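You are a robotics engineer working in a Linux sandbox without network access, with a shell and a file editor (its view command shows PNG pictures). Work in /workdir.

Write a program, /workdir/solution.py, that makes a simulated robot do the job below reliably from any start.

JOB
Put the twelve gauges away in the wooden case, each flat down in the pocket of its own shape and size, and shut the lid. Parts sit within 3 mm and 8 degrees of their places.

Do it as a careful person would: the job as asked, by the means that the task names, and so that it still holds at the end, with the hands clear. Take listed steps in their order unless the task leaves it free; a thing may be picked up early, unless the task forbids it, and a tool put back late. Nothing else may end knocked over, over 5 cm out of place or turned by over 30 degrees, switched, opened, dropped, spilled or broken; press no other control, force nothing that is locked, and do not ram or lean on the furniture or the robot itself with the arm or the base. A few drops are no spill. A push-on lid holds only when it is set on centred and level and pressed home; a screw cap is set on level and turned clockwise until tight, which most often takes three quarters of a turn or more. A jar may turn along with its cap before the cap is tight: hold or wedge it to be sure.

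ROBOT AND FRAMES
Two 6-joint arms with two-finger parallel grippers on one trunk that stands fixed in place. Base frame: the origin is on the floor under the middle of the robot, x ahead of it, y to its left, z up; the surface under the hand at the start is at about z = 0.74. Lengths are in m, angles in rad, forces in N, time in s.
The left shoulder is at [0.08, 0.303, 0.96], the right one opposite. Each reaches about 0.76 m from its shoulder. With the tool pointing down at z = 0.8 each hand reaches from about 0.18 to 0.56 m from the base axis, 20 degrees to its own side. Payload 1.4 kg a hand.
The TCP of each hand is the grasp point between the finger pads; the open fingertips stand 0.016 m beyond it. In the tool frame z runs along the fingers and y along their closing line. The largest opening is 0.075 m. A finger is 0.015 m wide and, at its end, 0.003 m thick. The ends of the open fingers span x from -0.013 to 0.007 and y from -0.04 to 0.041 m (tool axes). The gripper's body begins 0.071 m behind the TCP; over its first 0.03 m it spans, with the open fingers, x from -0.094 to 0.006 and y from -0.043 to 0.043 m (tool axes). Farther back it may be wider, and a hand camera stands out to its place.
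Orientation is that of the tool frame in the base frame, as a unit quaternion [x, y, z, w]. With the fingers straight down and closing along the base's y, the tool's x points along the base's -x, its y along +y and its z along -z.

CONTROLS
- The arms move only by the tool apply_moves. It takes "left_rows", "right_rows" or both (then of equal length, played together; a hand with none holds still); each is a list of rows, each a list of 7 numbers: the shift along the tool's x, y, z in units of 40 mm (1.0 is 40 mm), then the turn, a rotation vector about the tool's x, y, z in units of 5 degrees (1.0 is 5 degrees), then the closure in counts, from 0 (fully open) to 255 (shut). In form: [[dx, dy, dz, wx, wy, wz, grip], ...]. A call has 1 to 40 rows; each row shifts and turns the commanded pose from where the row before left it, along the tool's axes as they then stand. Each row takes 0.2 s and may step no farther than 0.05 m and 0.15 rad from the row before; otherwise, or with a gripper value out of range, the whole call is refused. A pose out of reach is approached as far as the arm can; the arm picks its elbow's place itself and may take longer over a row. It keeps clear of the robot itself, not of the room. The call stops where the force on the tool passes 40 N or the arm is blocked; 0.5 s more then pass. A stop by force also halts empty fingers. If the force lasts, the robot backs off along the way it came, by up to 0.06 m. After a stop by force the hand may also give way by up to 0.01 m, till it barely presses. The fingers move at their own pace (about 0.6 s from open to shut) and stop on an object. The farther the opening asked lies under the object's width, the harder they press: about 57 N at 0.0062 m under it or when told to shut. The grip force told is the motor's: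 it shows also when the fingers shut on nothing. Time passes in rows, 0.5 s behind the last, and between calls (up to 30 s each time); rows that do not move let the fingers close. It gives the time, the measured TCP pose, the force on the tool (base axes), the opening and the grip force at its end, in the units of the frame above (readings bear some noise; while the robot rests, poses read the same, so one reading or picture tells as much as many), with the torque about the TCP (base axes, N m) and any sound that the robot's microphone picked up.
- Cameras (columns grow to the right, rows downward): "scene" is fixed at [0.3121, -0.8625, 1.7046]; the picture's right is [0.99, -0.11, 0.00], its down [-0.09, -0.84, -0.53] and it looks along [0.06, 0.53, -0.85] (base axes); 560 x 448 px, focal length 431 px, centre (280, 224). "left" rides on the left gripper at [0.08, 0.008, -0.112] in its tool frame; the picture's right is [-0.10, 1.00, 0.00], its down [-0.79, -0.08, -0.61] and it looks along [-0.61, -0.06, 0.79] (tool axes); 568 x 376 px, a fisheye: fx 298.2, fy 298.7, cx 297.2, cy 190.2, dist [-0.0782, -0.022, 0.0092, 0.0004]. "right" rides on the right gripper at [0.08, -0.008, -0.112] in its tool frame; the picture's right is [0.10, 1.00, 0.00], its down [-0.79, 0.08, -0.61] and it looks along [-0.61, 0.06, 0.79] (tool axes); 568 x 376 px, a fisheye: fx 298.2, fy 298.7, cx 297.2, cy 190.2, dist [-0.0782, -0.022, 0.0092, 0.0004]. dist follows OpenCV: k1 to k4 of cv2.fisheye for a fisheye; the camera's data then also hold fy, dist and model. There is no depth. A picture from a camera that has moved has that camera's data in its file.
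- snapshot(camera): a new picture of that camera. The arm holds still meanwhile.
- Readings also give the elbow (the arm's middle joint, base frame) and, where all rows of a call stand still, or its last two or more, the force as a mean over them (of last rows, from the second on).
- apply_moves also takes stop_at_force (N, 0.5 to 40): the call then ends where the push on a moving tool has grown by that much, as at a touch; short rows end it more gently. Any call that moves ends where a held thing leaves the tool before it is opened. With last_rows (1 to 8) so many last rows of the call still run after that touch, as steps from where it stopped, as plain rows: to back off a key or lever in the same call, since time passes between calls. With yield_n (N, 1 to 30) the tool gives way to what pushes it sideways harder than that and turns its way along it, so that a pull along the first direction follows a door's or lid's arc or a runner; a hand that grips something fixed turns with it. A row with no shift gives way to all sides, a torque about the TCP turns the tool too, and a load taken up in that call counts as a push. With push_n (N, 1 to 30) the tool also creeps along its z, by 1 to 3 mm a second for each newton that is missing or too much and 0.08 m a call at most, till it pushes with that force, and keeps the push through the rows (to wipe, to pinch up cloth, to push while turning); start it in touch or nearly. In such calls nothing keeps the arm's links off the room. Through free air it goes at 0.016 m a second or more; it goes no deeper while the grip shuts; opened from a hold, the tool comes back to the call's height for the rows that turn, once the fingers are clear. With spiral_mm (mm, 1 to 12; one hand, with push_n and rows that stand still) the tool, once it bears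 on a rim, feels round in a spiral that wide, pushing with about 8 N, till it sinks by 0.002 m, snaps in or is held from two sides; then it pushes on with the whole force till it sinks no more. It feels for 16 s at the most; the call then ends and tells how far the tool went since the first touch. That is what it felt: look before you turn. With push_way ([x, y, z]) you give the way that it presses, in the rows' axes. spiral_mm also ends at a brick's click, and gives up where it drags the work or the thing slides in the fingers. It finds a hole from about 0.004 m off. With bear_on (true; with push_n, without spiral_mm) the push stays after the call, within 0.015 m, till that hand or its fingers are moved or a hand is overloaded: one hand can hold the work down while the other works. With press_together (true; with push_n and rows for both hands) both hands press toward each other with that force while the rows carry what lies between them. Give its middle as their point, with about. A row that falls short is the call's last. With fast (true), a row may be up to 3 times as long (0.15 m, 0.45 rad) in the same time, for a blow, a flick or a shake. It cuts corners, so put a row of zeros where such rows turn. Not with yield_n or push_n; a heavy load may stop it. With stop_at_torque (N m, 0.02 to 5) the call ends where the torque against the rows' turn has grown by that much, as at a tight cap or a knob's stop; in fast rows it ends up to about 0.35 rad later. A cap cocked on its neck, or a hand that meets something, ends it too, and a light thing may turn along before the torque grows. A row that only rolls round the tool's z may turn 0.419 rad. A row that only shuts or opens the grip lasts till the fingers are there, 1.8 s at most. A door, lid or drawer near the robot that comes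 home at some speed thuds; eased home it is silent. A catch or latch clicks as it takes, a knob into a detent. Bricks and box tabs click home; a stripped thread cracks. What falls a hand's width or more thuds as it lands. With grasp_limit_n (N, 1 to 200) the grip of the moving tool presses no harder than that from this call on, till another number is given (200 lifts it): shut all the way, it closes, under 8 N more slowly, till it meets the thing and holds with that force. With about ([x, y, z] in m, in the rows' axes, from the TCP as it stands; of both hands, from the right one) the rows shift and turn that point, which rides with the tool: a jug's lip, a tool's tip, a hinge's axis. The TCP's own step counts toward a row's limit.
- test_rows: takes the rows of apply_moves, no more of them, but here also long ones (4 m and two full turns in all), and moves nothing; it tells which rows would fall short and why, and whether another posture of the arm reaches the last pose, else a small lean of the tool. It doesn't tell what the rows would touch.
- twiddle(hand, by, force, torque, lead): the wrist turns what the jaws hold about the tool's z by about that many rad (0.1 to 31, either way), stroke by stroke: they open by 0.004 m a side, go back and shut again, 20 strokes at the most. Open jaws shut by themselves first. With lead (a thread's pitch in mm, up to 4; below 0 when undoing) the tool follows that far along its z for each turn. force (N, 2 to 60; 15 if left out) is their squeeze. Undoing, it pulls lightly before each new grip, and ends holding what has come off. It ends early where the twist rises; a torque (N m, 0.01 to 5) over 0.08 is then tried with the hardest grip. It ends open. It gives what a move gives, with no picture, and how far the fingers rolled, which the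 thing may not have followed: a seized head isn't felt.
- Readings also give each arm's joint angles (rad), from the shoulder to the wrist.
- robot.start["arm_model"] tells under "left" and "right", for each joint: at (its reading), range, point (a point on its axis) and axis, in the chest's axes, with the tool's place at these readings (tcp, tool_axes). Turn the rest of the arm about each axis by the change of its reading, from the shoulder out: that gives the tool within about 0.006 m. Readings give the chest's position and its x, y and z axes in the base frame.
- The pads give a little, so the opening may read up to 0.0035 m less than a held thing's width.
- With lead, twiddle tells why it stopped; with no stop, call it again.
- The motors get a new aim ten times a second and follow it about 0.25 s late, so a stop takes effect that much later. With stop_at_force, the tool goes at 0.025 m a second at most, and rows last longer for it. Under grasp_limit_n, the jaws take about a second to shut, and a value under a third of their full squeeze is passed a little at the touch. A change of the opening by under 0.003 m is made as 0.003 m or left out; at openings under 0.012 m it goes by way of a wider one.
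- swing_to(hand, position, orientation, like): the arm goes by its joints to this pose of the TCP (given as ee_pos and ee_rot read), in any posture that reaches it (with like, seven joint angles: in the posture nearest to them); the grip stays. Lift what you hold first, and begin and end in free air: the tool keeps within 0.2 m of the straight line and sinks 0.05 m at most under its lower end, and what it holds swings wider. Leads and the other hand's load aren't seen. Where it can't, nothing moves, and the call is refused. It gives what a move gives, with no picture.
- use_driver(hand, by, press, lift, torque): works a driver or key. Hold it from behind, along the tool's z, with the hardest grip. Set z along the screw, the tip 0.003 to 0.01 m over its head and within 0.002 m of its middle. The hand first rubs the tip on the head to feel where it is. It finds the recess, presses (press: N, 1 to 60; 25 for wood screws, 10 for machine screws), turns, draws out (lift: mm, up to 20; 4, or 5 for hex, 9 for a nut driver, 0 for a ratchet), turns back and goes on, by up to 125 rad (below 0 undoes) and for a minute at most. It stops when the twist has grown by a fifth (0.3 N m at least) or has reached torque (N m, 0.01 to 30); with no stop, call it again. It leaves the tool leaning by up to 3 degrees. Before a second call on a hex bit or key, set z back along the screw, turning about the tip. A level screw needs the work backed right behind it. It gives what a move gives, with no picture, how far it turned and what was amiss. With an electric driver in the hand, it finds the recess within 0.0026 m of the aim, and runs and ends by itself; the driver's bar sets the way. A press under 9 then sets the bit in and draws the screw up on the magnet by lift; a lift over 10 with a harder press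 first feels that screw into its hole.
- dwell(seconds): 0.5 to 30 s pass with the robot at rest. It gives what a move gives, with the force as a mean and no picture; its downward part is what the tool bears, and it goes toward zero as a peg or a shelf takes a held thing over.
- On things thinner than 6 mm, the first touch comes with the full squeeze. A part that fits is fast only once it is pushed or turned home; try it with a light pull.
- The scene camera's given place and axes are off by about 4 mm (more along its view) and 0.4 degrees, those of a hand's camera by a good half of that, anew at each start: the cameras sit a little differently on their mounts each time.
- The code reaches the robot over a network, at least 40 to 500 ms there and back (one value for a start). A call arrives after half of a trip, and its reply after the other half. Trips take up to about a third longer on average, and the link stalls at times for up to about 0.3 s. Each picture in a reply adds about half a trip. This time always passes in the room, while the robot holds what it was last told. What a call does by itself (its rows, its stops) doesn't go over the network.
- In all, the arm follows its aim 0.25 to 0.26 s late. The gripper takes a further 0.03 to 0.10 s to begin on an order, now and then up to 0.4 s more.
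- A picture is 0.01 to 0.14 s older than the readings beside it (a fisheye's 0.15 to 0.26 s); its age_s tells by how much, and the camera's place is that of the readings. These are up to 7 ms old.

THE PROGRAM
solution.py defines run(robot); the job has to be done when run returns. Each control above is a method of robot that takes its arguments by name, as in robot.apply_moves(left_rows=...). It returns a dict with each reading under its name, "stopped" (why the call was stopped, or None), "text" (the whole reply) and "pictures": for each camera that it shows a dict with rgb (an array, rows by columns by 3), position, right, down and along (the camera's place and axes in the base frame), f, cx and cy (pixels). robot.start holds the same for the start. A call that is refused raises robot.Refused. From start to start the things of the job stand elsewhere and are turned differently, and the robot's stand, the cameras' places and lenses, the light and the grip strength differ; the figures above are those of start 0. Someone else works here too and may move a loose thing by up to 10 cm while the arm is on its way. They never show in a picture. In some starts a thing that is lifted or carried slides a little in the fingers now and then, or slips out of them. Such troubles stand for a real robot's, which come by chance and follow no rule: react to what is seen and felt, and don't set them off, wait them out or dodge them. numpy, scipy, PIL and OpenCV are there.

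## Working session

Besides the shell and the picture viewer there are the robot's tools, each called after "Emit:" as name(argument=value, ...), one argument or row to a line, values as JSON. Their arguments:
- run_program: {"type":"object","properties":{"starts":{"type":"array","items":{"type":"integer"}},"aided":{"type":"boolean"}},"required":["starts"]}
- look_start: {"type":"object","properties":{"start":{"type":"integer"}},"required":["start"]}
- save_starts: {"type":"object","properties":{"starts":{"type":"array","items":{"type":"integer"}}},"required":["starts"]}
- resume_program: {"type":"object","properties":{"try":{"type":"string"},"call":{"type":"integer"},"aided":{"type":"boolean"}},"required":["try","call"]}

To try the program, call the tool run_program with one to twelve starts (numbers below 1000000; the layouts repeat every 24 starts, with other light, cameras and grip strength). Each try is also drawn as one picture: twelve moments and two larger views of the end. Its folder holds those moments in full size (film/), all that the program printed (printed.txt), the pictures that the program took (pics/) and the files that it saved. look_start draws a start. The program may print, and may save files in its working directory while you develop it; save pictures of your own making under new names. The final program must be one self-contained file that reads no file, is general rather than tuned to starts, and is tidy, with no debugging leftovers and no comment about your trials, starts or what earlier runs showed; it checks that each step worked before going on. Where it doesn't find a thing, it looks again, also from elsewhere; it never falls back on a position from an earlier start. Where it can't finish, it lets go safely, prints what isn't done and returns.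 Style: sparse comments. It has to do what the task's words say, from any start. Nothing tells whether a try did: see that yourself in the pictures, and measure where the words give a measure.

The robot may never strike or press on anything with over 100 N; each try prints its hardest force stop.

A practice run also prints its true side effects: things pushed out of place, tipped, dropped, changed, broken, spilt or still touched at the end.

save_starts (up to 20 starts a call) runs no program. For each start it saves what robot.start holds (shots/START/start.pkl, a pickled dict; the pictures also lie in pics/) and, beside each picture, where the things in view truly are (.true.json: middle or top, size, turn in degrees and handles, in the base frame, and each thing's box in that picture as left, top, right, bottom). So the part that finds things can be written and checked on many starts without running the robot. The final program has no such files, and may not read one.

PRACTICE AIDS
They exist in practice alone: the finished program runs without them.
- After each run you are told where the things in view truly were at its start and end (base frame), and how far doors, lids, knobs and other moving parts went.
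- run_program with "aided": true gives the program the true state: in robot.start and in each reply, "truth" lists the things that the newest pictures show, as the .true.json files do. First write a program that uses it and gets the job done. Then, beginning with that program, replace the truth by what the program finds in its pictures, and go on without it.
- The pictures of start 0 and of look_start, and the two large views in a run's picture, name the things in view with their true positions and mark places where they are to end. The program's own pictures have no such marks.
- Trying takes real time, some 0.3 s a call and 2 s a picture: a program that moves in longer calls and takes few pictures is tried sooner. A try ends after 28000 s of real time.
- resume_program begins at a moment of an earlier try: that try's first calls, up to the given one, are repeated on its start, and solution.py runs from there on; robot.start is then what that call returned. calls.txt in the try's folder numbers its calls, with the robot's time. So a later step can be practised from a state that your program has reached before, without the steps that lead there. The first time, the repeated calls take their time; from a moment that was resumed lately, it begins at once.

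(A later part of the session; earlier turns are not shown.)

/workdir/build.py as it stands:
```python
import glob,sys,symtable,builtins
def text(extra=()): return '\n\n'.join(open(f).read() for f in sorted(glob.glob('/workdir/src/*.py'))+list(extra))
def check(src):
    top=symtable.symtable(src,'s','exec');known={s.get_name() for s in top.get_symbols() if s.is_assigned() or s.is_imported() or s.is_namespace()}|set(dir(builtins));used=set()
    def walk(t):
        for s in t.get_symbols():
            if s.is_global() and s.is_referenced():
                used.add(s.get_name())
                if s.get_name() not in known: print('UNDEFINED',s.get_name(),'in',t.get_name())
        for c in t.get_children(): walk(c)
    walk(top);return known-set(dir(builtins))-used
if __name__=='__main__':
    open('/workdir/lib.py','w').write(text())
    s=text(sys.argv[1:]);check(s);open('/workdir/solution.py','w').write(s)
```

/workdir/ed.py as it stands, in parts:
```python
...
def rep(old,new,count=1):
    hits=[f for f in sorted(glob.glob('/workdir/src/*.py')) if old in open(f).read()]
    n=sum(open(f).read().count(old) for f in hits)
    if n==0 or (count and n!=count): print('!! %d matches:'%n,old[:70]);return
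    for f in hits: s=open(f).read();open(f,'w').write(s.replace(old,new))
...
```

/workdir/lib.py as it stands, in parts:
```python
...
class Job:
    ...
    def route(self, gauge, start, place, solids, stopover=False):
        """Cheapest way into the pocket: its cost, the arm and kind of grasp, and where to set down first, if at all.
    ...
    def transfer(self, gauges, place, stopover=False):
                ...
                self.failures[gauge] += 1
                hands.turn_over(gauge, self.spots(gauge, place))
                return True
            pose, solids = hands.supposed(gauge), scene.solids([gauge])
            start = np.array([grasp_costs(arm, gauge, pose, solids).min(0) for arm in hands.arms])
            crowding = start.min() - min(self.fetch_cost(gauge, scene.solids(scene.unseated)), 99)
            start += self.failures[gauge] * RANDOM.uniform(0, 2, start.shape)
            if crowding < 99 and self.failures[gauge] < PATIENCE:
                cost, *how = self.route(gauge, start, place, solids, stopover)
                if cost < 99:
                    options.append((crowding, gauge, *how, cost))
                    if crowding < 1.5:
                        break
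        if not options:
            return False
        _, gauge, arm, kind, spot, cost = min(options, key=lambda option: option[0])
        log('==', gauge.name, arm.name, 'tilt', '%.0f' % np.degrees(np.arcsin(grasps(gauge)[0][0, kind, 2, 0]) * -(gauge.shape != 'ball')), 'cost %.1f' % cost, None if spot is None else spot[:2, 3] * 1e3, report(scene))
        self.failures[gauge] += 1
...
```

```bash
cd /workdir && cat src/e_scene.py; grep -n "lengths.sum" src/*.py
```

```text
# ---------------------------------------------------------------- what is where

@dataclass(eq=False)
class Find:
    """Something on the table, with the evidence for each gauge that it may be."""
    votes: dict
    poses: dict
    weight: float = 0.0
    sharpest: float = 0.0

    @property
    def best(self):
        return max(self.votes, key=self.votes.get)

    @property
    def place(self):
        return self.poses[self.best][:3, 3]

    def add(self, matches, weight):
        for match in {match.gauge: match for match in reversed(matches)}.values():
            self.votes[match.gauge] = self.votes.get(match.gauge, 0) + weight * match.score
            if weight > 0.7 * self.sharpest or match.gauge not in self.poses:
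                self.poses[match.gauge] = match.pose
        self.weight += weight
        self.sharpest = max(0.8 * self.sharpest, weight)


class Scene:
    def __init__(self, robot):
        self.robot = robot
        self.belief = Belief()
        self.arms = {name: Arm(robot, name, self.belief) for name in SIDES}
        self.arms["left"].other, self.arms["right"].other = self.arms["right"], self.arms["left"]
        self.mounts, self.finger_fits = {}, dict.fromkeys(SIDES, 0)
        self.finds, self.lying, self.certain, self.seated, self.held = [], {}, set(), set(), None
        self.lost, self.fallen = {}, {}
        self.table_votes, self.covered = np.zeros((2, *FLOOR.shape[:2]))
        self.table, self.open_view = None, {}
        pictures = robot.start["pictures"]
        self.belief.put("scene camera", camera_pose(pictures["scene"]), [0.003, 0.003, 0.006, 0.005, 0.005, 0.005])
        for name, arm in self.arms.items():
            self.mounts[name] = inv(forward(arm.nominal, arm.reading)) @ camera_pose(pictures[name])
            self.belief.put(arm.camera, self.mounts[name], [0.0014, 0.0014, 0.0028, 0.004, 0.004, 0.004], name)
        for name in ("case", "room"):
            self.belief.put(name, np.eye(4), np.zeros(6))
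        self.belief.put("lid", lid_frame(LID_OPEN), [0, 0, 0, 0.04, 0, 0], "case")

    @property
    def case(self):
        return self.belief.pose("case")

    @property
    def lid_angle(self):
        lid = self.belief.value["lid"]
        return np.arctan2(lid[1, 2], lid[1, 1])

    @property
    def unseated(self):
        return [gauge for gauge in GAUGES if gauge not in self.seated]

    def poses(self, case):
        return self.lying | {gauge: case @ gauge.seat for gauge in GAUGES if gauge in self.seated}

    def solids(self, but=(), case=None, lid_angle=None):
        """The obstacles as they are, or as they would be with the case or its lid moved."""
        case = self.case if case is None else case
        lowered = up(INSERT * any(gauge in self.fallen for gauge in but)) @ case
        return [*case_solids(lowered, self.lid_angle if lid_angle is None else lid_angle), self.walls()] + [
            Solid(pose, gauge.box, gauge.round) for gauge, pose in self.poses(case).items() if gauge not in but]

    def gauge_hulls(self, but=()):
        poses = self.poses(self.case) | ({self.held: self.belief.pose("gauge")} if self.held else {})
        return [carry(pose, gauge_hull(gauge)) for gauge, pose in poses.items() if gauge not in but]

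    def lid_hulls(self):
        return list(carry(self.belief.pose("lid"), np.array(lid_hulls())))

    def case_hulls(self):
        tiles = [corners((x - 0.055, y - 0.0525, -0.032), (x + 0.055, y + 0.0525, 0))
                 for x in (-0.11, 0, 0.11) for y in (-0.0525, 0.0525)]
        return list(carry(self.case, np.array(tiles))) + self.lid_hulls()

    def snap(self, camera):
        if camera in self.arms:
            self.arms[camera].settle()
        return self.develop(camera, self.robot.snapshot(camera=camera)["pictures"][camera])

    def develop(self, camera, data):
        picture = Picture(camera + " camera", data)
        hulls = []
        for name, arm in self.arms.items():
            if name == camera:
                self.belief.read(name, inverse(arm.nominal, picture.pose @ inv(self.mounts[name])))
                if arm.opening > WIDE - 0.0005 and self.finger_fits[name] < 2:
                    self.track_fingers(picture, arm)
                hulls += [carry(arm.pose, part) for part in hand_hulls(arm.side, arm.opening)]
            else:
                hulls += [at + size * BALL for at, size in zip(*arm_balls(arm.base, arm.q, arm.opening))]
        if camera == "scene":
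            hulls += [solid.corners() for solid in TRUNK]
        picture.pose = self.belief.pose(picture.camera)
        picture.clear = picture.without(hulls)
        picture.balance()
        if camera in self.arms and (camera not in self.open_view or self.arms[camera].opening > WIDE - 0.002):
            self.open_view[camera] = copy.copy(picture)
        return picture

    def expect(self, picture, name):
        T, H = self.belief.relative(name, picture.camera)
        return T, H @ self.belief.P @ H.T

    def calibrated(self, picture):
        return np.trace(self.expect(picture, "case")[1][3:, 3:]) < 0.03 ** 2

    def accept(self, picture, name, fit, slack=np.zeros((6, 6))):
        H = self.belief.relative(name, picture.camera)[1]
        room = self.belief.pose("room")
        self.belief.correct(fit.root @ H, fit.evidence, np.eye(6) + fit.root @ slack @ fit.root.T)
        picture.pose = self.belief.pose(picture.camera)
        drift = self.belief.pose("room") @ inv(room)
        for poses in [self.lying, self.fallen] + [find.poses for find in self.finds]:
            poses.update({gauge: drift @ pose for gauge, pose in poses.items()})

    def track_fingers(self, picture, arm):
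        edges = open_hand_edges(arm.side)
        fit = fit_edges(picture, picture.clear, lambda eye: edges, *self.expect(picture, arm.name), (18, 10, 6, 3, 2))
        if fit.share > 0.8:
            self.accept(picture, arm.name, fit)
            self.finger_fits[arm.name] += 1

    def fit_case(self, picture, doubt=np.zeros(6)):
        T, prior = self.expect(picture, "case")
        prior = prior + np.diag(doubt ** 2)
        mask = picture.without(self.gauge_hulls() + self.lid_hulls())
        fit = fit_edges(picture, mask, case_edges, T, prior, (8, 4, 2.5, 2))
        if fit.share < 0.7 and fit.visible > 30:
            votes = felt_votes(picture, picture.clear)
            count = 16 if doubt.any() else 4
            firsts = np.random.default_rng(0).multivariate_normal(np.zeros(6), prior, count)
            for first in firsts * np.minimum(np.c_[:count] / 2, 1):
                rough = fit_felt(picture, votes, T, prior, first)
                again = fit_edges(picture, picture.clear, case_edges, T, prior, (8, 6, 4, 2.5, 2), rough)
                fit = max(fit, again, key=lambda f: f.matched * f.share)
                if fit.share > 0.7:
                    break
        return fit

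    def track_case(self, picture):
        fit = self.fit_case(picture)
        good = fit.matched > 35 and fit.share > 0.5
        if not good and fit.visible > 150:
            fit = self.fit_case(picture, on_table(0.04, 0.15))
            good = fit.matched > 100 and fit.share > 0.55
            self.belief.loosen("case", on_table(0.04, 0.15) * good)
        if good:
            self.accept(picture, "case", fit)
        return good

    def find_case(self, pictures):
        guess = guess_case(sum(seen_from_above(p, felt_votes(p, p.clear), RIM) for p in pictures))
        scores = []
        for pose in (guess, guess @ rot(2, np.pi)):
            self.belief.put("case", pose, on_table(0.03, 0.15))
            scores.append(sum(self.fit_case(picture).matched for picture in pictures))
        self.belief.put("case", guess @ rot(2, np.pi * np.argmax(scores)), on_table(0.03, 0.15))
        self.belief.put("room", np.eye(4), np.zeros(6), "case")
        self.belief.attach("room", None)
        return any([self.track_case(picture) for picture in pictures])

    def track_lid(self, picture, doubt=0.0):
        """Measure the lid's angle, which may have changed by up to `doubt`."""
        T, prior = self.expect(picture, "lid")
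        count, angle = int(30 + 300 * min(doubt, 0.8)), self.lid_angle
        firsts = 1.3 * RANDOM.multivariate_normal(np.zeros(6), prior, count)
        firsts[:, 3] += angle - np.linspace(max(angle - doubt, 0), min(angle + doubt, LID_OPEN), count)
        prior[3, 3] += doubt ** 2
        model = functools.partial(lid_edges, (inv(self.case @ lid_frame(0)) @ picture.pose)[:3, 3])
        fit = functools.partial(fit_edges, picture, picture.clear, model, T, prior)

        def merit(found):
            overswing = max(abs(angle - found.deviation[3] - LID_OPEN / 2) - LID_OPEN / 2 - 0.02, 0)
            surprise = found.deviation @ np.linalg.solve(prior + 1e-12 * np.eye(6), found.deviation)
            return found.score - 500 * overswing - 2 * surprise

        rough = sorted((fit((6,), first) for first in firsts), key=merit)
        best = max((fit((4, 2.5, 2), first) for first in [np.zeros(6)] + [f.deviation for f in rough[-8:]]), key=merit)
        good = best.matched > 25 and best.share > 0.35
        if good:
            self.belief.loosen("lid", [0, 0, 0, doubt, 0, 0])
            self.accept(picture, "lid", best, np.diag(np.square([0.001] * 3 + [0.006] * 3)))
        return good

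    def level(self, point):
        """The height of what a thing at this place lies on."""
        if inset(rectangle(0.33, 0.21), carry(inv(self.case), point[None])[0]) < 0:
            return TABLE
        return RIM + (INSERT if self.lid_angle > 0.3 else LID_BOX[1][2])

    def gauge_fitter(self, picture, gauge, pose):
        eye, level = picture.pose[:3, 3], self.level(gauge.middle(pose))
        hulls = self.gauge_hulls([gauge, REST]) + (self.case_hulls() if level == TABLE else self.lid_hulls())
        mask = picture.without([hull for hull in hulls if norm(hull - eye).min() < norm(pose[:3, 3] - eye)
                                and hull[:, 2].max() > pose[2, 3] + 0.005 and not self.held])
        sunk = level + 0.001 if TABLE < level > pose[2, 3] + 0.003 else 0
        return functools.partial(fit_edges, picture, mask, functools.partial(edges_above, gauge, pose, sunk),
                                 inv(picture.pose) @ pose)

    def track_gauge(self, picture, gauge):
        """Fit a gauge where it is expected or, failing that, some strides away."""
        pose, prior = self.belief.pose("gauge"), self.expect(picture, "gauge")[1]
        fit = self.gauge_fitter(picture, gauge, pose)
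        best, doubt = fit(prior, (5, 3, 2, 1.5)), 0
        count = int(np.clip(np.sqrt(np.trace(prior[:3, :3])) / 0.0015, 2, 6))
        strides, lead = np.c_[0.0045 * pose[:2, :3], np.zeros((2, 3))], 0.15
        steps = grid(*[range(-count, count + 1)] * 2)
        if self.held:
            strides, steps, lead = np.array([[*-0.004 * pose[2, :3], 0, 0, 0]]), grid(range(4)), 0.3
        if best.share < 1 - lead:
            wider = (2 + count) * strides.T @ strides
            firsts = np.column_stack(steps) @ strides
            rough = sorted((fit(prior + wider, (6,), first) for first in firsts), key=by_score)
            far = max((fit(prior + wider, (4, 2, 1.5), f.deviation) for f in rough[-5:]), key=by_score)
            if far.share > best.share + lead and far.score > best.score:
                best, doubt = far, wider
        good = best.share > 0.5 and best.matched > 5
        if good:
            self.belief.loosen("gauge", doubt)
            sight = (inv(pose) @ picture.pose)[:3, 3]
            slack = np.diag(np.square([0.0002] * 3 + [0.025, 0.025, 0.012]))
            slack[:3, :3] += 0.02 ** 2 * np.outer(sight, sight)
            self.accept(picture, "gauge", best, slack)
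        return good

    def sits_in_pocket(self, picture, gauge):
        self.belief.put("gauge", gauge.seat, on_table(0.001, 0.02 * (not gauge.round), 0.0004), "case")
        prior = self.expect(picture, "gauge")[1]
        fit = self.gauge_fitter(picture, gauge, self.case @ gauge.seat)(prior, (5, 3, 2, 1.5))
        log('  SITS', gauge.name, '%.2f %d' % (fit.share, fit.visible), fit.deviation * 1e3, true_offset(gauge, gauge.seat))
        return fit.share > 0.52

    def leeway(self, gauge, pose, picture):
        """Covariance of a lying gauge's pose: on the open table it lies flat, which helps little in a low view."""
        beside_case = Solid(self.case, CASE_BOX).distance(gauge.middle(pose)) < gauge.radius
        free = beside_case or self.level(gauge.middle(pose)) > TABLE
        sight = picture.pose[:3, 3] - gauge.middle(pose)
        ranging = np.r_[0.003 * sight[:2] / max(sight[2], 0.04), np.zeros(4)]
        rise = 0.005 if free else 0.003 * (gauge.shape == "ball" and pose[2, 3] > TABLE + 0.004)
        rise = np.clip(norm(ranging) - 0.003, rise, 0.005)
        spin = 0.1 * (not gauge.round or pose[2, 2] < 0.5)
        turns = np.array([0.15 * free, 0.15 * free, spin]) * (gauge.shape != "ball")
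        root = adjoint(inv(pose) @ shift(*gauge.middle(pose))) @ np.c_[np.diag([0.004, 0.004, rise, *turns]), ranging]
        return root @ root.T

    def seek(self, picture, gauge, spot):
        """Look around a spot for a dropped gauge, which may lie anyhow."""
        may_perch = gauge.shape == "ball" and REST in self.lying
        hulls = self.gauge_hulls([gauge] + [REST] * may_perch) + self.lid_hulls() * int(self.lid_angle > 0.3)
        finishes = finish_maps(picture).clip(0, 0.3) - felt_map(picture)
        evidence = gauge_evidence(picture, picture.without(hulls), finishes)
        start = shift(*spot[:2], self.level(spot))
        near_case = Solid(self.case, CASE_BOX).distance(start[:3, 3]) < 0.06
        reach = int(min(0.11 * picture.focal[0] / norm((picture.pose - start)[:3, 3]), 135))
        loose = np.float32([(layer + cv2.dilate(layer, disc(3))) / 2 + 0.15 * (layer != 0) for layer in evidence])
        matches = [match_gauge(picture, loose, gauge, start @ pose, reach) for pose in attitudes(gauge, near_case)]
        found = []
        for match in sorted(matches, key=by_score)[-20:]:
            middle = gauge.middle(match.pose)
            moved, perch = (picture.ground(picture.pixels(middle[None])[0], middle[2] - start[2, 3] + level)
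                            for level in (self.level(middle), TABLE + REST.height))
            if may_perch and on_rest(self.lying[REST], perch):
                moved = perch
            pose = match_gauge(picture, loose, gauge, shift(*moved - middle) @ match.pose, 5).pose
            fit = self.gauge_fitter(picture, gauge, pose)(2 * self.leeway(gauge, pose, picture), (7, 5, 3, 2, 1.5))
            match = match_gauge(picture, evidence, gauge, pose @ from_vector(fit.deviation), 1)
            match.score *= fit.share + 0.15 * (match.pose[2, 2] > 0.99)
            log('    seek %.2f %.2f %.5f' % (fit.share, match.share, match.score), match.pose[2, :3], gauge.middle(match.pose) * 1e3)
            if fit.share > 0.55 and fit.share * match.share > 0.17:
                found.append(match)
        return max(found, key=by_score).pose if found else None

    def adopt(self, gauge, pose):
        """Take note of how a dropped gauge has been found to lie."""
        self.forget(gauge, pose[:3, 3])
        off = inv(self.case @ gauge.seat) @ pose
        turn = wrap(yaw_of(off), 2 * np.pi / gauge.turns) * (not gauge.round)
        if norm(off[:2, 3]) < 0.003 and off[2, 3] < 0.004 and off[2, 2] > 0.995 and abs(turn) < 0.1:
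            self.seated.add(gauge)
        elif pose[2, 2] > 0.995 and pose[2, 3] < TABLE + 0.004:
            self.remember(gauge, flat(*pose[:2, 3], TABLE, yaw_of(pose)))
        else:
            self.lying[gauge] = self.fallen[gauge] = pose
            self.certain.add(gauge)

    def lose(self, gauge, place):
        self.forget(gauge, place)
        self.seated.discard(gauge)
        self.lost[gauge] = place
        self.distrust(place, 1.0 if gauge.round else 0.3)

    def look(self, camera):
        picture = self.snap(camera)
        self.track_case(picture)
        if self.held and self.belief.parent["gauge"] == camera:
            self.belief.loosen("gauge", [0.0003, 0.0003, 0.0005] + [0.003] * 3)
            self.track_gauge(picture, self.held)
        return picture

    def map_table(self, picture, mask):
        smooth = cv2.blur(picture.rgb, (3, 3))
        votes = np.where(is_table(smooth), smooth[..., 2] > 0.7 * TABLE_COLOUR[2], -0.7) * mask
        eye = picture.pose[:3, 3]
        steep = norm(FLOOR - eye[:2]) < 2 * (eye[2] - TABLE)
        self.table_votes += seen_from_above(picture, votes.astype(np.float32), TABLE) * steep
        region = cv2.morphologyEx((self.table_votes > 0.3).astype(np.uint8), cv2.MORPH_OPEN, disc(3))
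        labels = cv2.connectedComponents(region)[1]
        beside_case = labels[(norm(FLOOR - self.case[:2, 3]) < 0.25) & (labels > 0)]
        if len(beside_case):
            hull = cv2.convexHull(FLOOR[np.isin(labels, beside_case)].astype(np.float32))
            self.table = cv2.approxPolyDP(hull, 0.005, True)[:, 0].astype(float)

    def walls(self):
        """Walls may stand just beyond the table and the robot's own space."""
        around = [pose[:2, 3] + polygon(0.06, 6) for pose in self.lying.values()]
        floor = np.vstack([self.table, corners((-0.25, -0.42), (0.35, 0.42)), *around]).astype(np.float32)
        return Walls(widened(cv2.convexHull(floor)[:, 0].astype(float), 0.06))

    def survey(self, picture):
        """Bring the list of things on the table up to date with a picture."""
        picture.pose = self.belief.pose(picture.camera)
        if not self.calibrated(picture):
            return
        mask = picture.without(self.case_hulls() + self.gauge_hulls(self.lying.keys() - self.fallen.keys()))
        self.map_table(picture, mask)
        quality = view_quality(picture, mask, FLOOR.reshape(-1, 2))
        self.covered = np.maximum(self.covered, quality.reshape(self.covered.shape))
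        busy = (picture.edges[0] > 0.9) & mask
        rows, columns = np.nonzero(busy)
        self.finds = [find for find in self.finds if not seen_bare(picture, mask, busy, find)]
        busy[rows, columns] = inset(self.table, picture.ground(np.c_[columns, rows], TABLE)) > 0.012
        wanted = [gauge for gauge in (*GAUGES, REST) if gauge not in {*self.seated, *self.fallen, self.held}]
        for matches in recognise(picture, gauge_evidence(picture, mask, finish_maps(picture)), busy, wanted):
            best = matches[0]
            near = [find for find in self.finds if (find.best is REST) == (best.gauge is REST)
                    and norm(find.place[:2] - best.pose[:2, 3]) < max(0.024, best.gauge.radius)]
            if not near:
                self.finds.append(Find({}, {}))
            elif best.gauge is REST and best.share < 0.6:
                continue
            shape = silhouette(picture, best.gauge, best.pose)
            visible = mask[shape].sum() / (shape.sum() + 1)
            weight = best.share * visible ** 4 / max(norm((picture.pose - best.pose)[:3, 3]), 0.15) * picture.focal[0]
            (near or self.finds)[-1].add(matches, weight / 1000)
        self.name_finds(wanted)

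    def name_finds(self, wanted):
        votes = np.array([[find.votes.get(gauge, 0) / (find.weight + 0.1) for gauge in wanted] for find in self.finds])
        self.lying, self.certain = dict(self.fallen), set(self.fallen)
        for row, column in zip(*linear_sum_assignment(votes.reshape(-1, len(wanted)), True)):
            if votes[row, column] > 0.7 * votes[row].max():
                self.lying[wanted[column]] = self.finds[row].poses[wanted[column]]
                if self.finds[row].weight > 0.35:
                    self.certain.add(wanted[column])

    def remember(self, gauge, pose):
        self.finds.append(Find({gauge: 1.0}, {gauge: pose}, 1.0, 1.0))
        self.lying[gauge] = pose
        self.certain.add(gauge)

    def forget(self, gauge, place):
        self.finds = [find for find in self.finds if find.best is REST or norm((find.place - place)[:2]) > 0.024]
        for known in (self.lying, self.fallen, self.lost):
            known.pop(gauge, None)
        self.certain.discard(gauge)

    def distrust(self, place, radius):
        self.covered[norm(FLOOR - place[:2]) < radius] = 0


def view_quality(picture, mask, spots):
    """From 0 to 1: how well a gauge at each spot on the table would show."""
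    points = raised(spots, TABLE + 0.012)
    sight = picture.pose[:3, 3] - points
    scale = picture.focal[0] / norm(sight)
    u, v = np.clip(picture.pixels(points), 0, np.array(mask.shape[::-1]) - 1).astype(int).T
    room = cv2.distanceTransform(mask, cv2.DIST_L2, 3)[v, u] / scale
    return np.clip(room / 0.015 - 0.6, 0, 1) * np.clip(scale * unit(sight)[:, 2] / 700, 0, 1)


def seen_bare(picture, mask, busy, find):
    shape = cv2.dilate(silhouette(picture, find.best, find.poses[find.best]).astype(np.uint8), disc(3)) > 0
    return shape.sum() > 250 and mask[shape].mean() > 0.85 and busy[shape].sum() < 0.5 * np.sqrt(shape.sum())
src/d_vision2.py:80:    return Match(gauge, shift(*(found - middle)[:2], 0) @ pose, scores.max(), scores.max() / lengths.sum())
```

```bash
cd /workdir && cat ed.py mock.py | head -150; ls; ls tries 2>/dev/null | tail
```

```text
import glob
def rep(old,new,count=1):
    hits=[f for f in sorted(glob.glob('/workdir/src/*.py')) if old in open(f).read()]
    n=sum(open(f).read().count(old) for f in hits)
    if n==0 or (count and n!=count): print('!! %d matches:'%n,old[:70]);return
    for f in hits: s=open(f).read();open(f,'w').write(s.replace(old,new))
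def cut(a,b,new):
    """replace from a up to (not including) b; b None = end of file"""
    hits=[f for f in sorted(glob.glob('/workdir/src/*.py')) if a in open(f).read()]
    if len(hits)!=1: print('!! %d files:'%len(hits),a[:70]);return
    s=open(hits[0]).read();i=s.index(a);j=len(s) if b is None else s.index(b,i+1);open(hits[0],'w').write(s[:i]+new+s[j:])
"""mock.py layouts... : planning-only runs (world = belief); logs in runs/mock_N"""
import os,sys,time,traceback,pickle;os.environ['OPENBLAS_NUM_THREADS']='1'
import build,ld
exec(compile(build.text(),'/workdir/lib.py','exec'));open('/workdir/lib.py','w').write(build.text())
cv2.setNumThreads(1);np.set_printoptions(linewidth=220,suppress=True,formatter={"float":lambda x:"%.0f"%x})
class W: pass
def log(*a): print('%6.1f'%W.t,*a,file=W.f,flush=True)
def report(S): return 'cpu %.0f'%(time.process_time()-W.c0)+''.join(' -'+g.name for g in S.unseated if g not in S.lying)
def true_offset(*a): return ''
def where(t):
    W.n+=1
    if W.n>8: raise SystemError('cut off')
    return str(t)+' @'+'>'.join(f.name for f in traceback.extract_tb(t.__traceback__)[1:])
def alltruth(i):
    T=ld.truth(i)
    for j in (i+24,i-24):
        if 0<=j<40:
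            for k,t in ld.truth(j).items(): T.setdefault(k,t)
    return T
def setup(i):
    os.makedirs(f'runs/mock_{i:02d}',exist_ok=True);W.f=open(f'runs/mock_{i:02d}/log.txt','w');W.t=W.n=W.pics=0;W.c0=time.process_time();W.T=alltruth(i)
    W.true={g:flat(*W.T[g.name]['centre'][:2],W.T[g.name]['centre'][2]-g.height/2,np.radians(W.T[g.name]['yaw'])*(not g.round)) for g in (*GAUGES,REST) if g.name in W.T}
    r=Mock(i);W.J=J=Job(r);J.scene.seated={g for g in GAUGES if g not in W.true}
    rg=np.random.default_rng(i)
    for h in SIDES: J.scene.belief.value[h,'offset']=rg.normal(0,1,6)*JOINT_ERRORS['offset'][1]/1000
    return J
class Mock:
    class Refused(Exception): pass
    def __init__(s,i): s.start=ld.start(i);s.r=dict(s.start,stopped=None,text='');s.cmd={};s.q={}
    def snapshot(s,camera): W.t+=.5;W.pics+=1;return s.start
    def dwell(s,seconds): W.t+=.8;return s.r
    def swing_to(s,hand,position,orientation,like):
        s.cmd[hand]=shift(*position);s.cmd[hand][:3,:3]=Rotation.from_quat(orientation).as_matrix();s.q[hand]=inverse(shift(*SHOULDER*[1,SIDES[hand],1]),s.cmd[hand]);W.t+=1;return s.r
    def apply_moves(s,**kw):
        h='left' if 'left_rows' in kw else 'right';Q=[];S=W.J.scene;arm=S.arms[h];names=[f.name for f in traceback.extract_stack()][3:-2]
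        for row in kw[h+'_rows']:
            v=np.array(row[:6])*ROW_UNITS;assert norm(v[:3])<=.05 and norm(v[3:])<=.15
            s.cmd[h]=s.cmd[h]@from_vector(v);c=inverse(arm.nominal,s.cmd[h]);g=gravity_torque(c);c=c+DROOP*g-S.belief.exerted(h,c)/STIFFNESS;f=FRICTION+LOAD_FRICTION*abs(g)
            s.q[h]=np.clip(s.q[h],c-f,c+f);W.t+=.2
        W.t+=1;T=forward(arm.nominal,s.q[h]);s.r[h+'_ee_pos']=T[:3,3];s.r[h+'_ee_rot']=Rotation.from_matrix(T[:3,:3]).as_quat()
        o=WIDE*(1-row[6]/255)
        if o>0: s.r[h+'_opening']=o
        elif names[-1]=='jaws': s.r[h+'_opening']=float(sys._getframe(3).f_locals.get('width',0))
        elif s.r[h+'_opening']==s.r.get(h+'last'): s.r[h+'_opening']=0.
        if o>0: s.r[h+'last']=o
        return s.r
def snap(self,camera,data=None):
    p=Picture(camera+' camera',data or self.robot.snapshot(camera)['pictures'][camera]);p.pose=self.belief.pose(p.camera);H=[]
    for n,a in self.arms.items(): H+=[carry(a.pose,x) for x in hand_hulls(a.side,a.opening)] if n==camera else [c+r*BALL for c,r in zip(*arm_balls(a.base,a.q,a.opening))]
    p.clear=p.without(H+[s.corners() for s in TRUNK]*(camera=='scene'))
    if camera in SIDES: self.open_view.setdefault(camera,copy.copy(p))
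    return p
def find_case(self,pictures):
    c=W.T['gauge case'];self.belief.value['case']=self.belief.value['room']=flat(*c['centre'][:2],RIM,np.radians(c['yaw']));p=pictures[0];p.balance();self.map_table(p,p.without(self.case_hulls()))
    for p in pictures[1:]: p.balance();self.map_table(p,p.without(self.case_hulls()))
    self.table=cv2.convexHull(cv2.boxPoints(cv2.minAreaRect(self.table.astype(np.float32))))[:,0].astype(float);return True
def survey(self,p):
    m=p.without(self.case_hulls());self.covered=np.maximum(self.covered,view_quality(p,m,FLOOR.reshape(-1,2)).reshape(self.covered.shape))
    for g in list(W.true):
        if view_quality(p,m,W.true[g][None,:2,3])[0]>.3: self.remember(g,W.true.pop(g))
Scene.develop,Scene.find_case,Scene.survey=snap,find_case,survey
for n in 'track_case track_lid track_gauge calibrated sits_in_pocket'.split(): setattr(Scene,n,lambda *a,**k:True)
Hands.seek_pocket=lambda *a:True
def one(i):
    J=setup(i)
    try: J.work()
    except Exception: log('CRASH',traceback.format_exc()[-700:])
    L=open(W.f.name).read()
    return '%2d seated %d lid %.0f off %.0f t %.0f pics %d cpu %.0f moves %d lid %d slide %d troubles %d %s'%(i,len(J.scene.seated),np.degrees(J.scene.lid_angle),displacement(J.scene.case,J.home)*1e3,W.t,W.pics,time.process_time()-W.c0,L.count(' tilt '),L.count('== lid'),L.count('== slide'),W.n,'CRASH'*('CRASH' in L))
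if __name__=='__main__':
    import multiprocessing as mp
    with mp.get_context('fork').Pool(2,maxtasksperchild=1) as P:
        for l in P.imap(one,[int(a) for a in sys.argv[1:]] or range(24)): print(l,flush=True)
build.py
dev
dv.py
e1.py
e10.py
e11.py
e12.py
e13.py
e14.py
e15.py
e16.py
e17.py
e2.py
e20.py
e21.py
e22.py
e3.py
e4.py
e5.py
e6.py
e7.py
e8.py
e9.py
ed.py
final.py
gv.py
ld.py
lg.py
lib.py
lib_old.py
lv.py
mock.out
mock.py
mock_old.out
mon.sh
mont.py
o1
o2
pics
pk.py
plot.py
pv.py
rp.py
runs
seg.sh
shots
sid.py
solution.py
solution_018.py
solution_020.py
src
src_ctx10a
src_ctx10b
src_ctx4
src_ctx6a
src_ctx7a
src_ctx8a
src_ctx8b
src_ctx9a
start0
t1.py
t10.py
t10lib.py
t11.py
t12.py
t13.py
t14.py
t15.py
t16.py
t17.py
t18.py
t19.py
t2.py
t20.py
t21.py
t22.py
t23.py
t24.py
t25.py
t26.py
t27.py
t28.py
t29.py
t3.py
t30.py
t31.py
t32.py
t33.py
t34.py
t35.py
t36.py
t37.py
t38.py
t39.py
t4.py
t40.py
t41.py
t42.py
t43.py
t44.py
t45.py
t46.py
t47.py
t48.py
t49.py
t5.py
t50.py
t51.py
t52.py
t53.py
t54.py
t55.py
t56.py
t57.py
t58.py
t59.py
t6.py
t60.py
t61.py
t62.py
t63.py
t64.py
t65.py
t66.py
t67.py
t68.py
t69.py
t7.py
t70.py
t71.py
t72.py
t73.py
t74.py
t75.py
t76.py
t77.py
t78.py
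t79.py
t8.py
t80.py
t81.py
t9.py
tv.py
v
```

```bash
cd /workdir && sed -n 55,82p src/d_vision2.py && python3 - <<'E'
from ed import *
rep("""                cost, *how = self.route(gauge, start, place, solids, stopover)
""","""                askew = gauge in scene.fallen and gauge.shape != "ball"
                cost, *how = self.route(gauge, start, place, solids, stopover or askew)
""")
rep("scores.max(), scores.max() / lengths.sum())","scores.max(), scores.max() / (lengths.sum() + 1e-9))")
E
cp -r src src_ctx11a; (timeout 570 python3 mock.py 14 15 21 22 23 0 2>&1 | tail -20)
```

```text
@dataclass
class Match:
    gauge: Gauge
    pose: np.ndarray
    score: float
    share: float


def match_gauge(picture, evidence, gauge, pose, reach):
    """The best place for a gauge, as it is turned, within `reach` pixels of a pose."""
    stride = 1 + (reach > 6) + (reach > 40)
    windows = np.lib.stride_tricks.sliding_window_view(evidence, (2 * reach + 1,) * 2, (1, 2))[..., ::stride, ::stride]
    middle, T = gauge.middle(pose), inv(picture.pose) @ pose
    centre, edges = picture.pixels(middle[None])[0], gauge_edges(gauge, inv(T)[:3, 3])
    tails, heads = picture.project(carry(T, edges[:, :3] + np.multiply.outer([-1, 1], edges[:, 3:6])))
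    bearings = np.round(np.arctan2(*(heads - tails).T * [[1], [-1]]) * BEARINGS / np.pi).astype(int) % BEARINGS
    lengths = edges[:, 9] * norm(heads - tails) * norm(T[:3, 3]) / picture.focal[0]
    rim, pixels = np.flatnonzero(edges[:, 9] == 1), (heads + tails) / 2
    inward = 0.82 if gauge.bore else np.resize([0.8, 0.45], len(rim))[:, None]
    pixels = np.vstack([pixels, centre + inward * (pixels[rim] - centre)])
    layers = np.r_[bearings, np.full(len(rim), BEARINGS + FINISHES.index(gauge.finish))]
    u, v = np.clip(np.round(pixels).astype(int) + BORDER - reach, 0, np.array(windows.shape[2:0:-1]) - 1).T
    scores = np.einsum("n,nij->ji", np.r_[lengths, 0.3 * lengths[rim]].astype(np.float32), windows[layers, v, u])
    peak = np.array(np.unravel_index(scores.argmax(), scores.shape))
    found = picture.ground(centre + stride * peak - reach, middle[2])
    return Match(gauge, shift(*(found - middle)[:2], 0) @ pose, scores.max(), scores.max() / lengths.sum())


14 seated 0 lid 112 off 0 t 2 pics 0 cpu 0 moves 0 lid 0 slide 0 troubles 0 CRASH
15 seated 0 lid 112 off 0 t 2 pics 0 cpu 10 moves 1 lid 0 slide 0 troubles 0 CRASH
21 seated 0 lid 112 off 0 t 2 pics 0 cpu 0 moves 0 lid 0 slide 0 troubles 0 CRASH
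22 seated 0 lid 112 off 0 t 2 pics 0 cpu 0 moves 0 lid 0 slide 0 troubles 0 CRASH
23 seated 0 lid 112 off 0 t 2 pics 0 cpu 0 moves 0 lid 0 slide 0 troubles 0 CRASH
 0 seated 0 lid 112 off 0 t 2 pics 0 cpu 9 moves 0 lid 1 slide 0 troubles 0 CRASH
```

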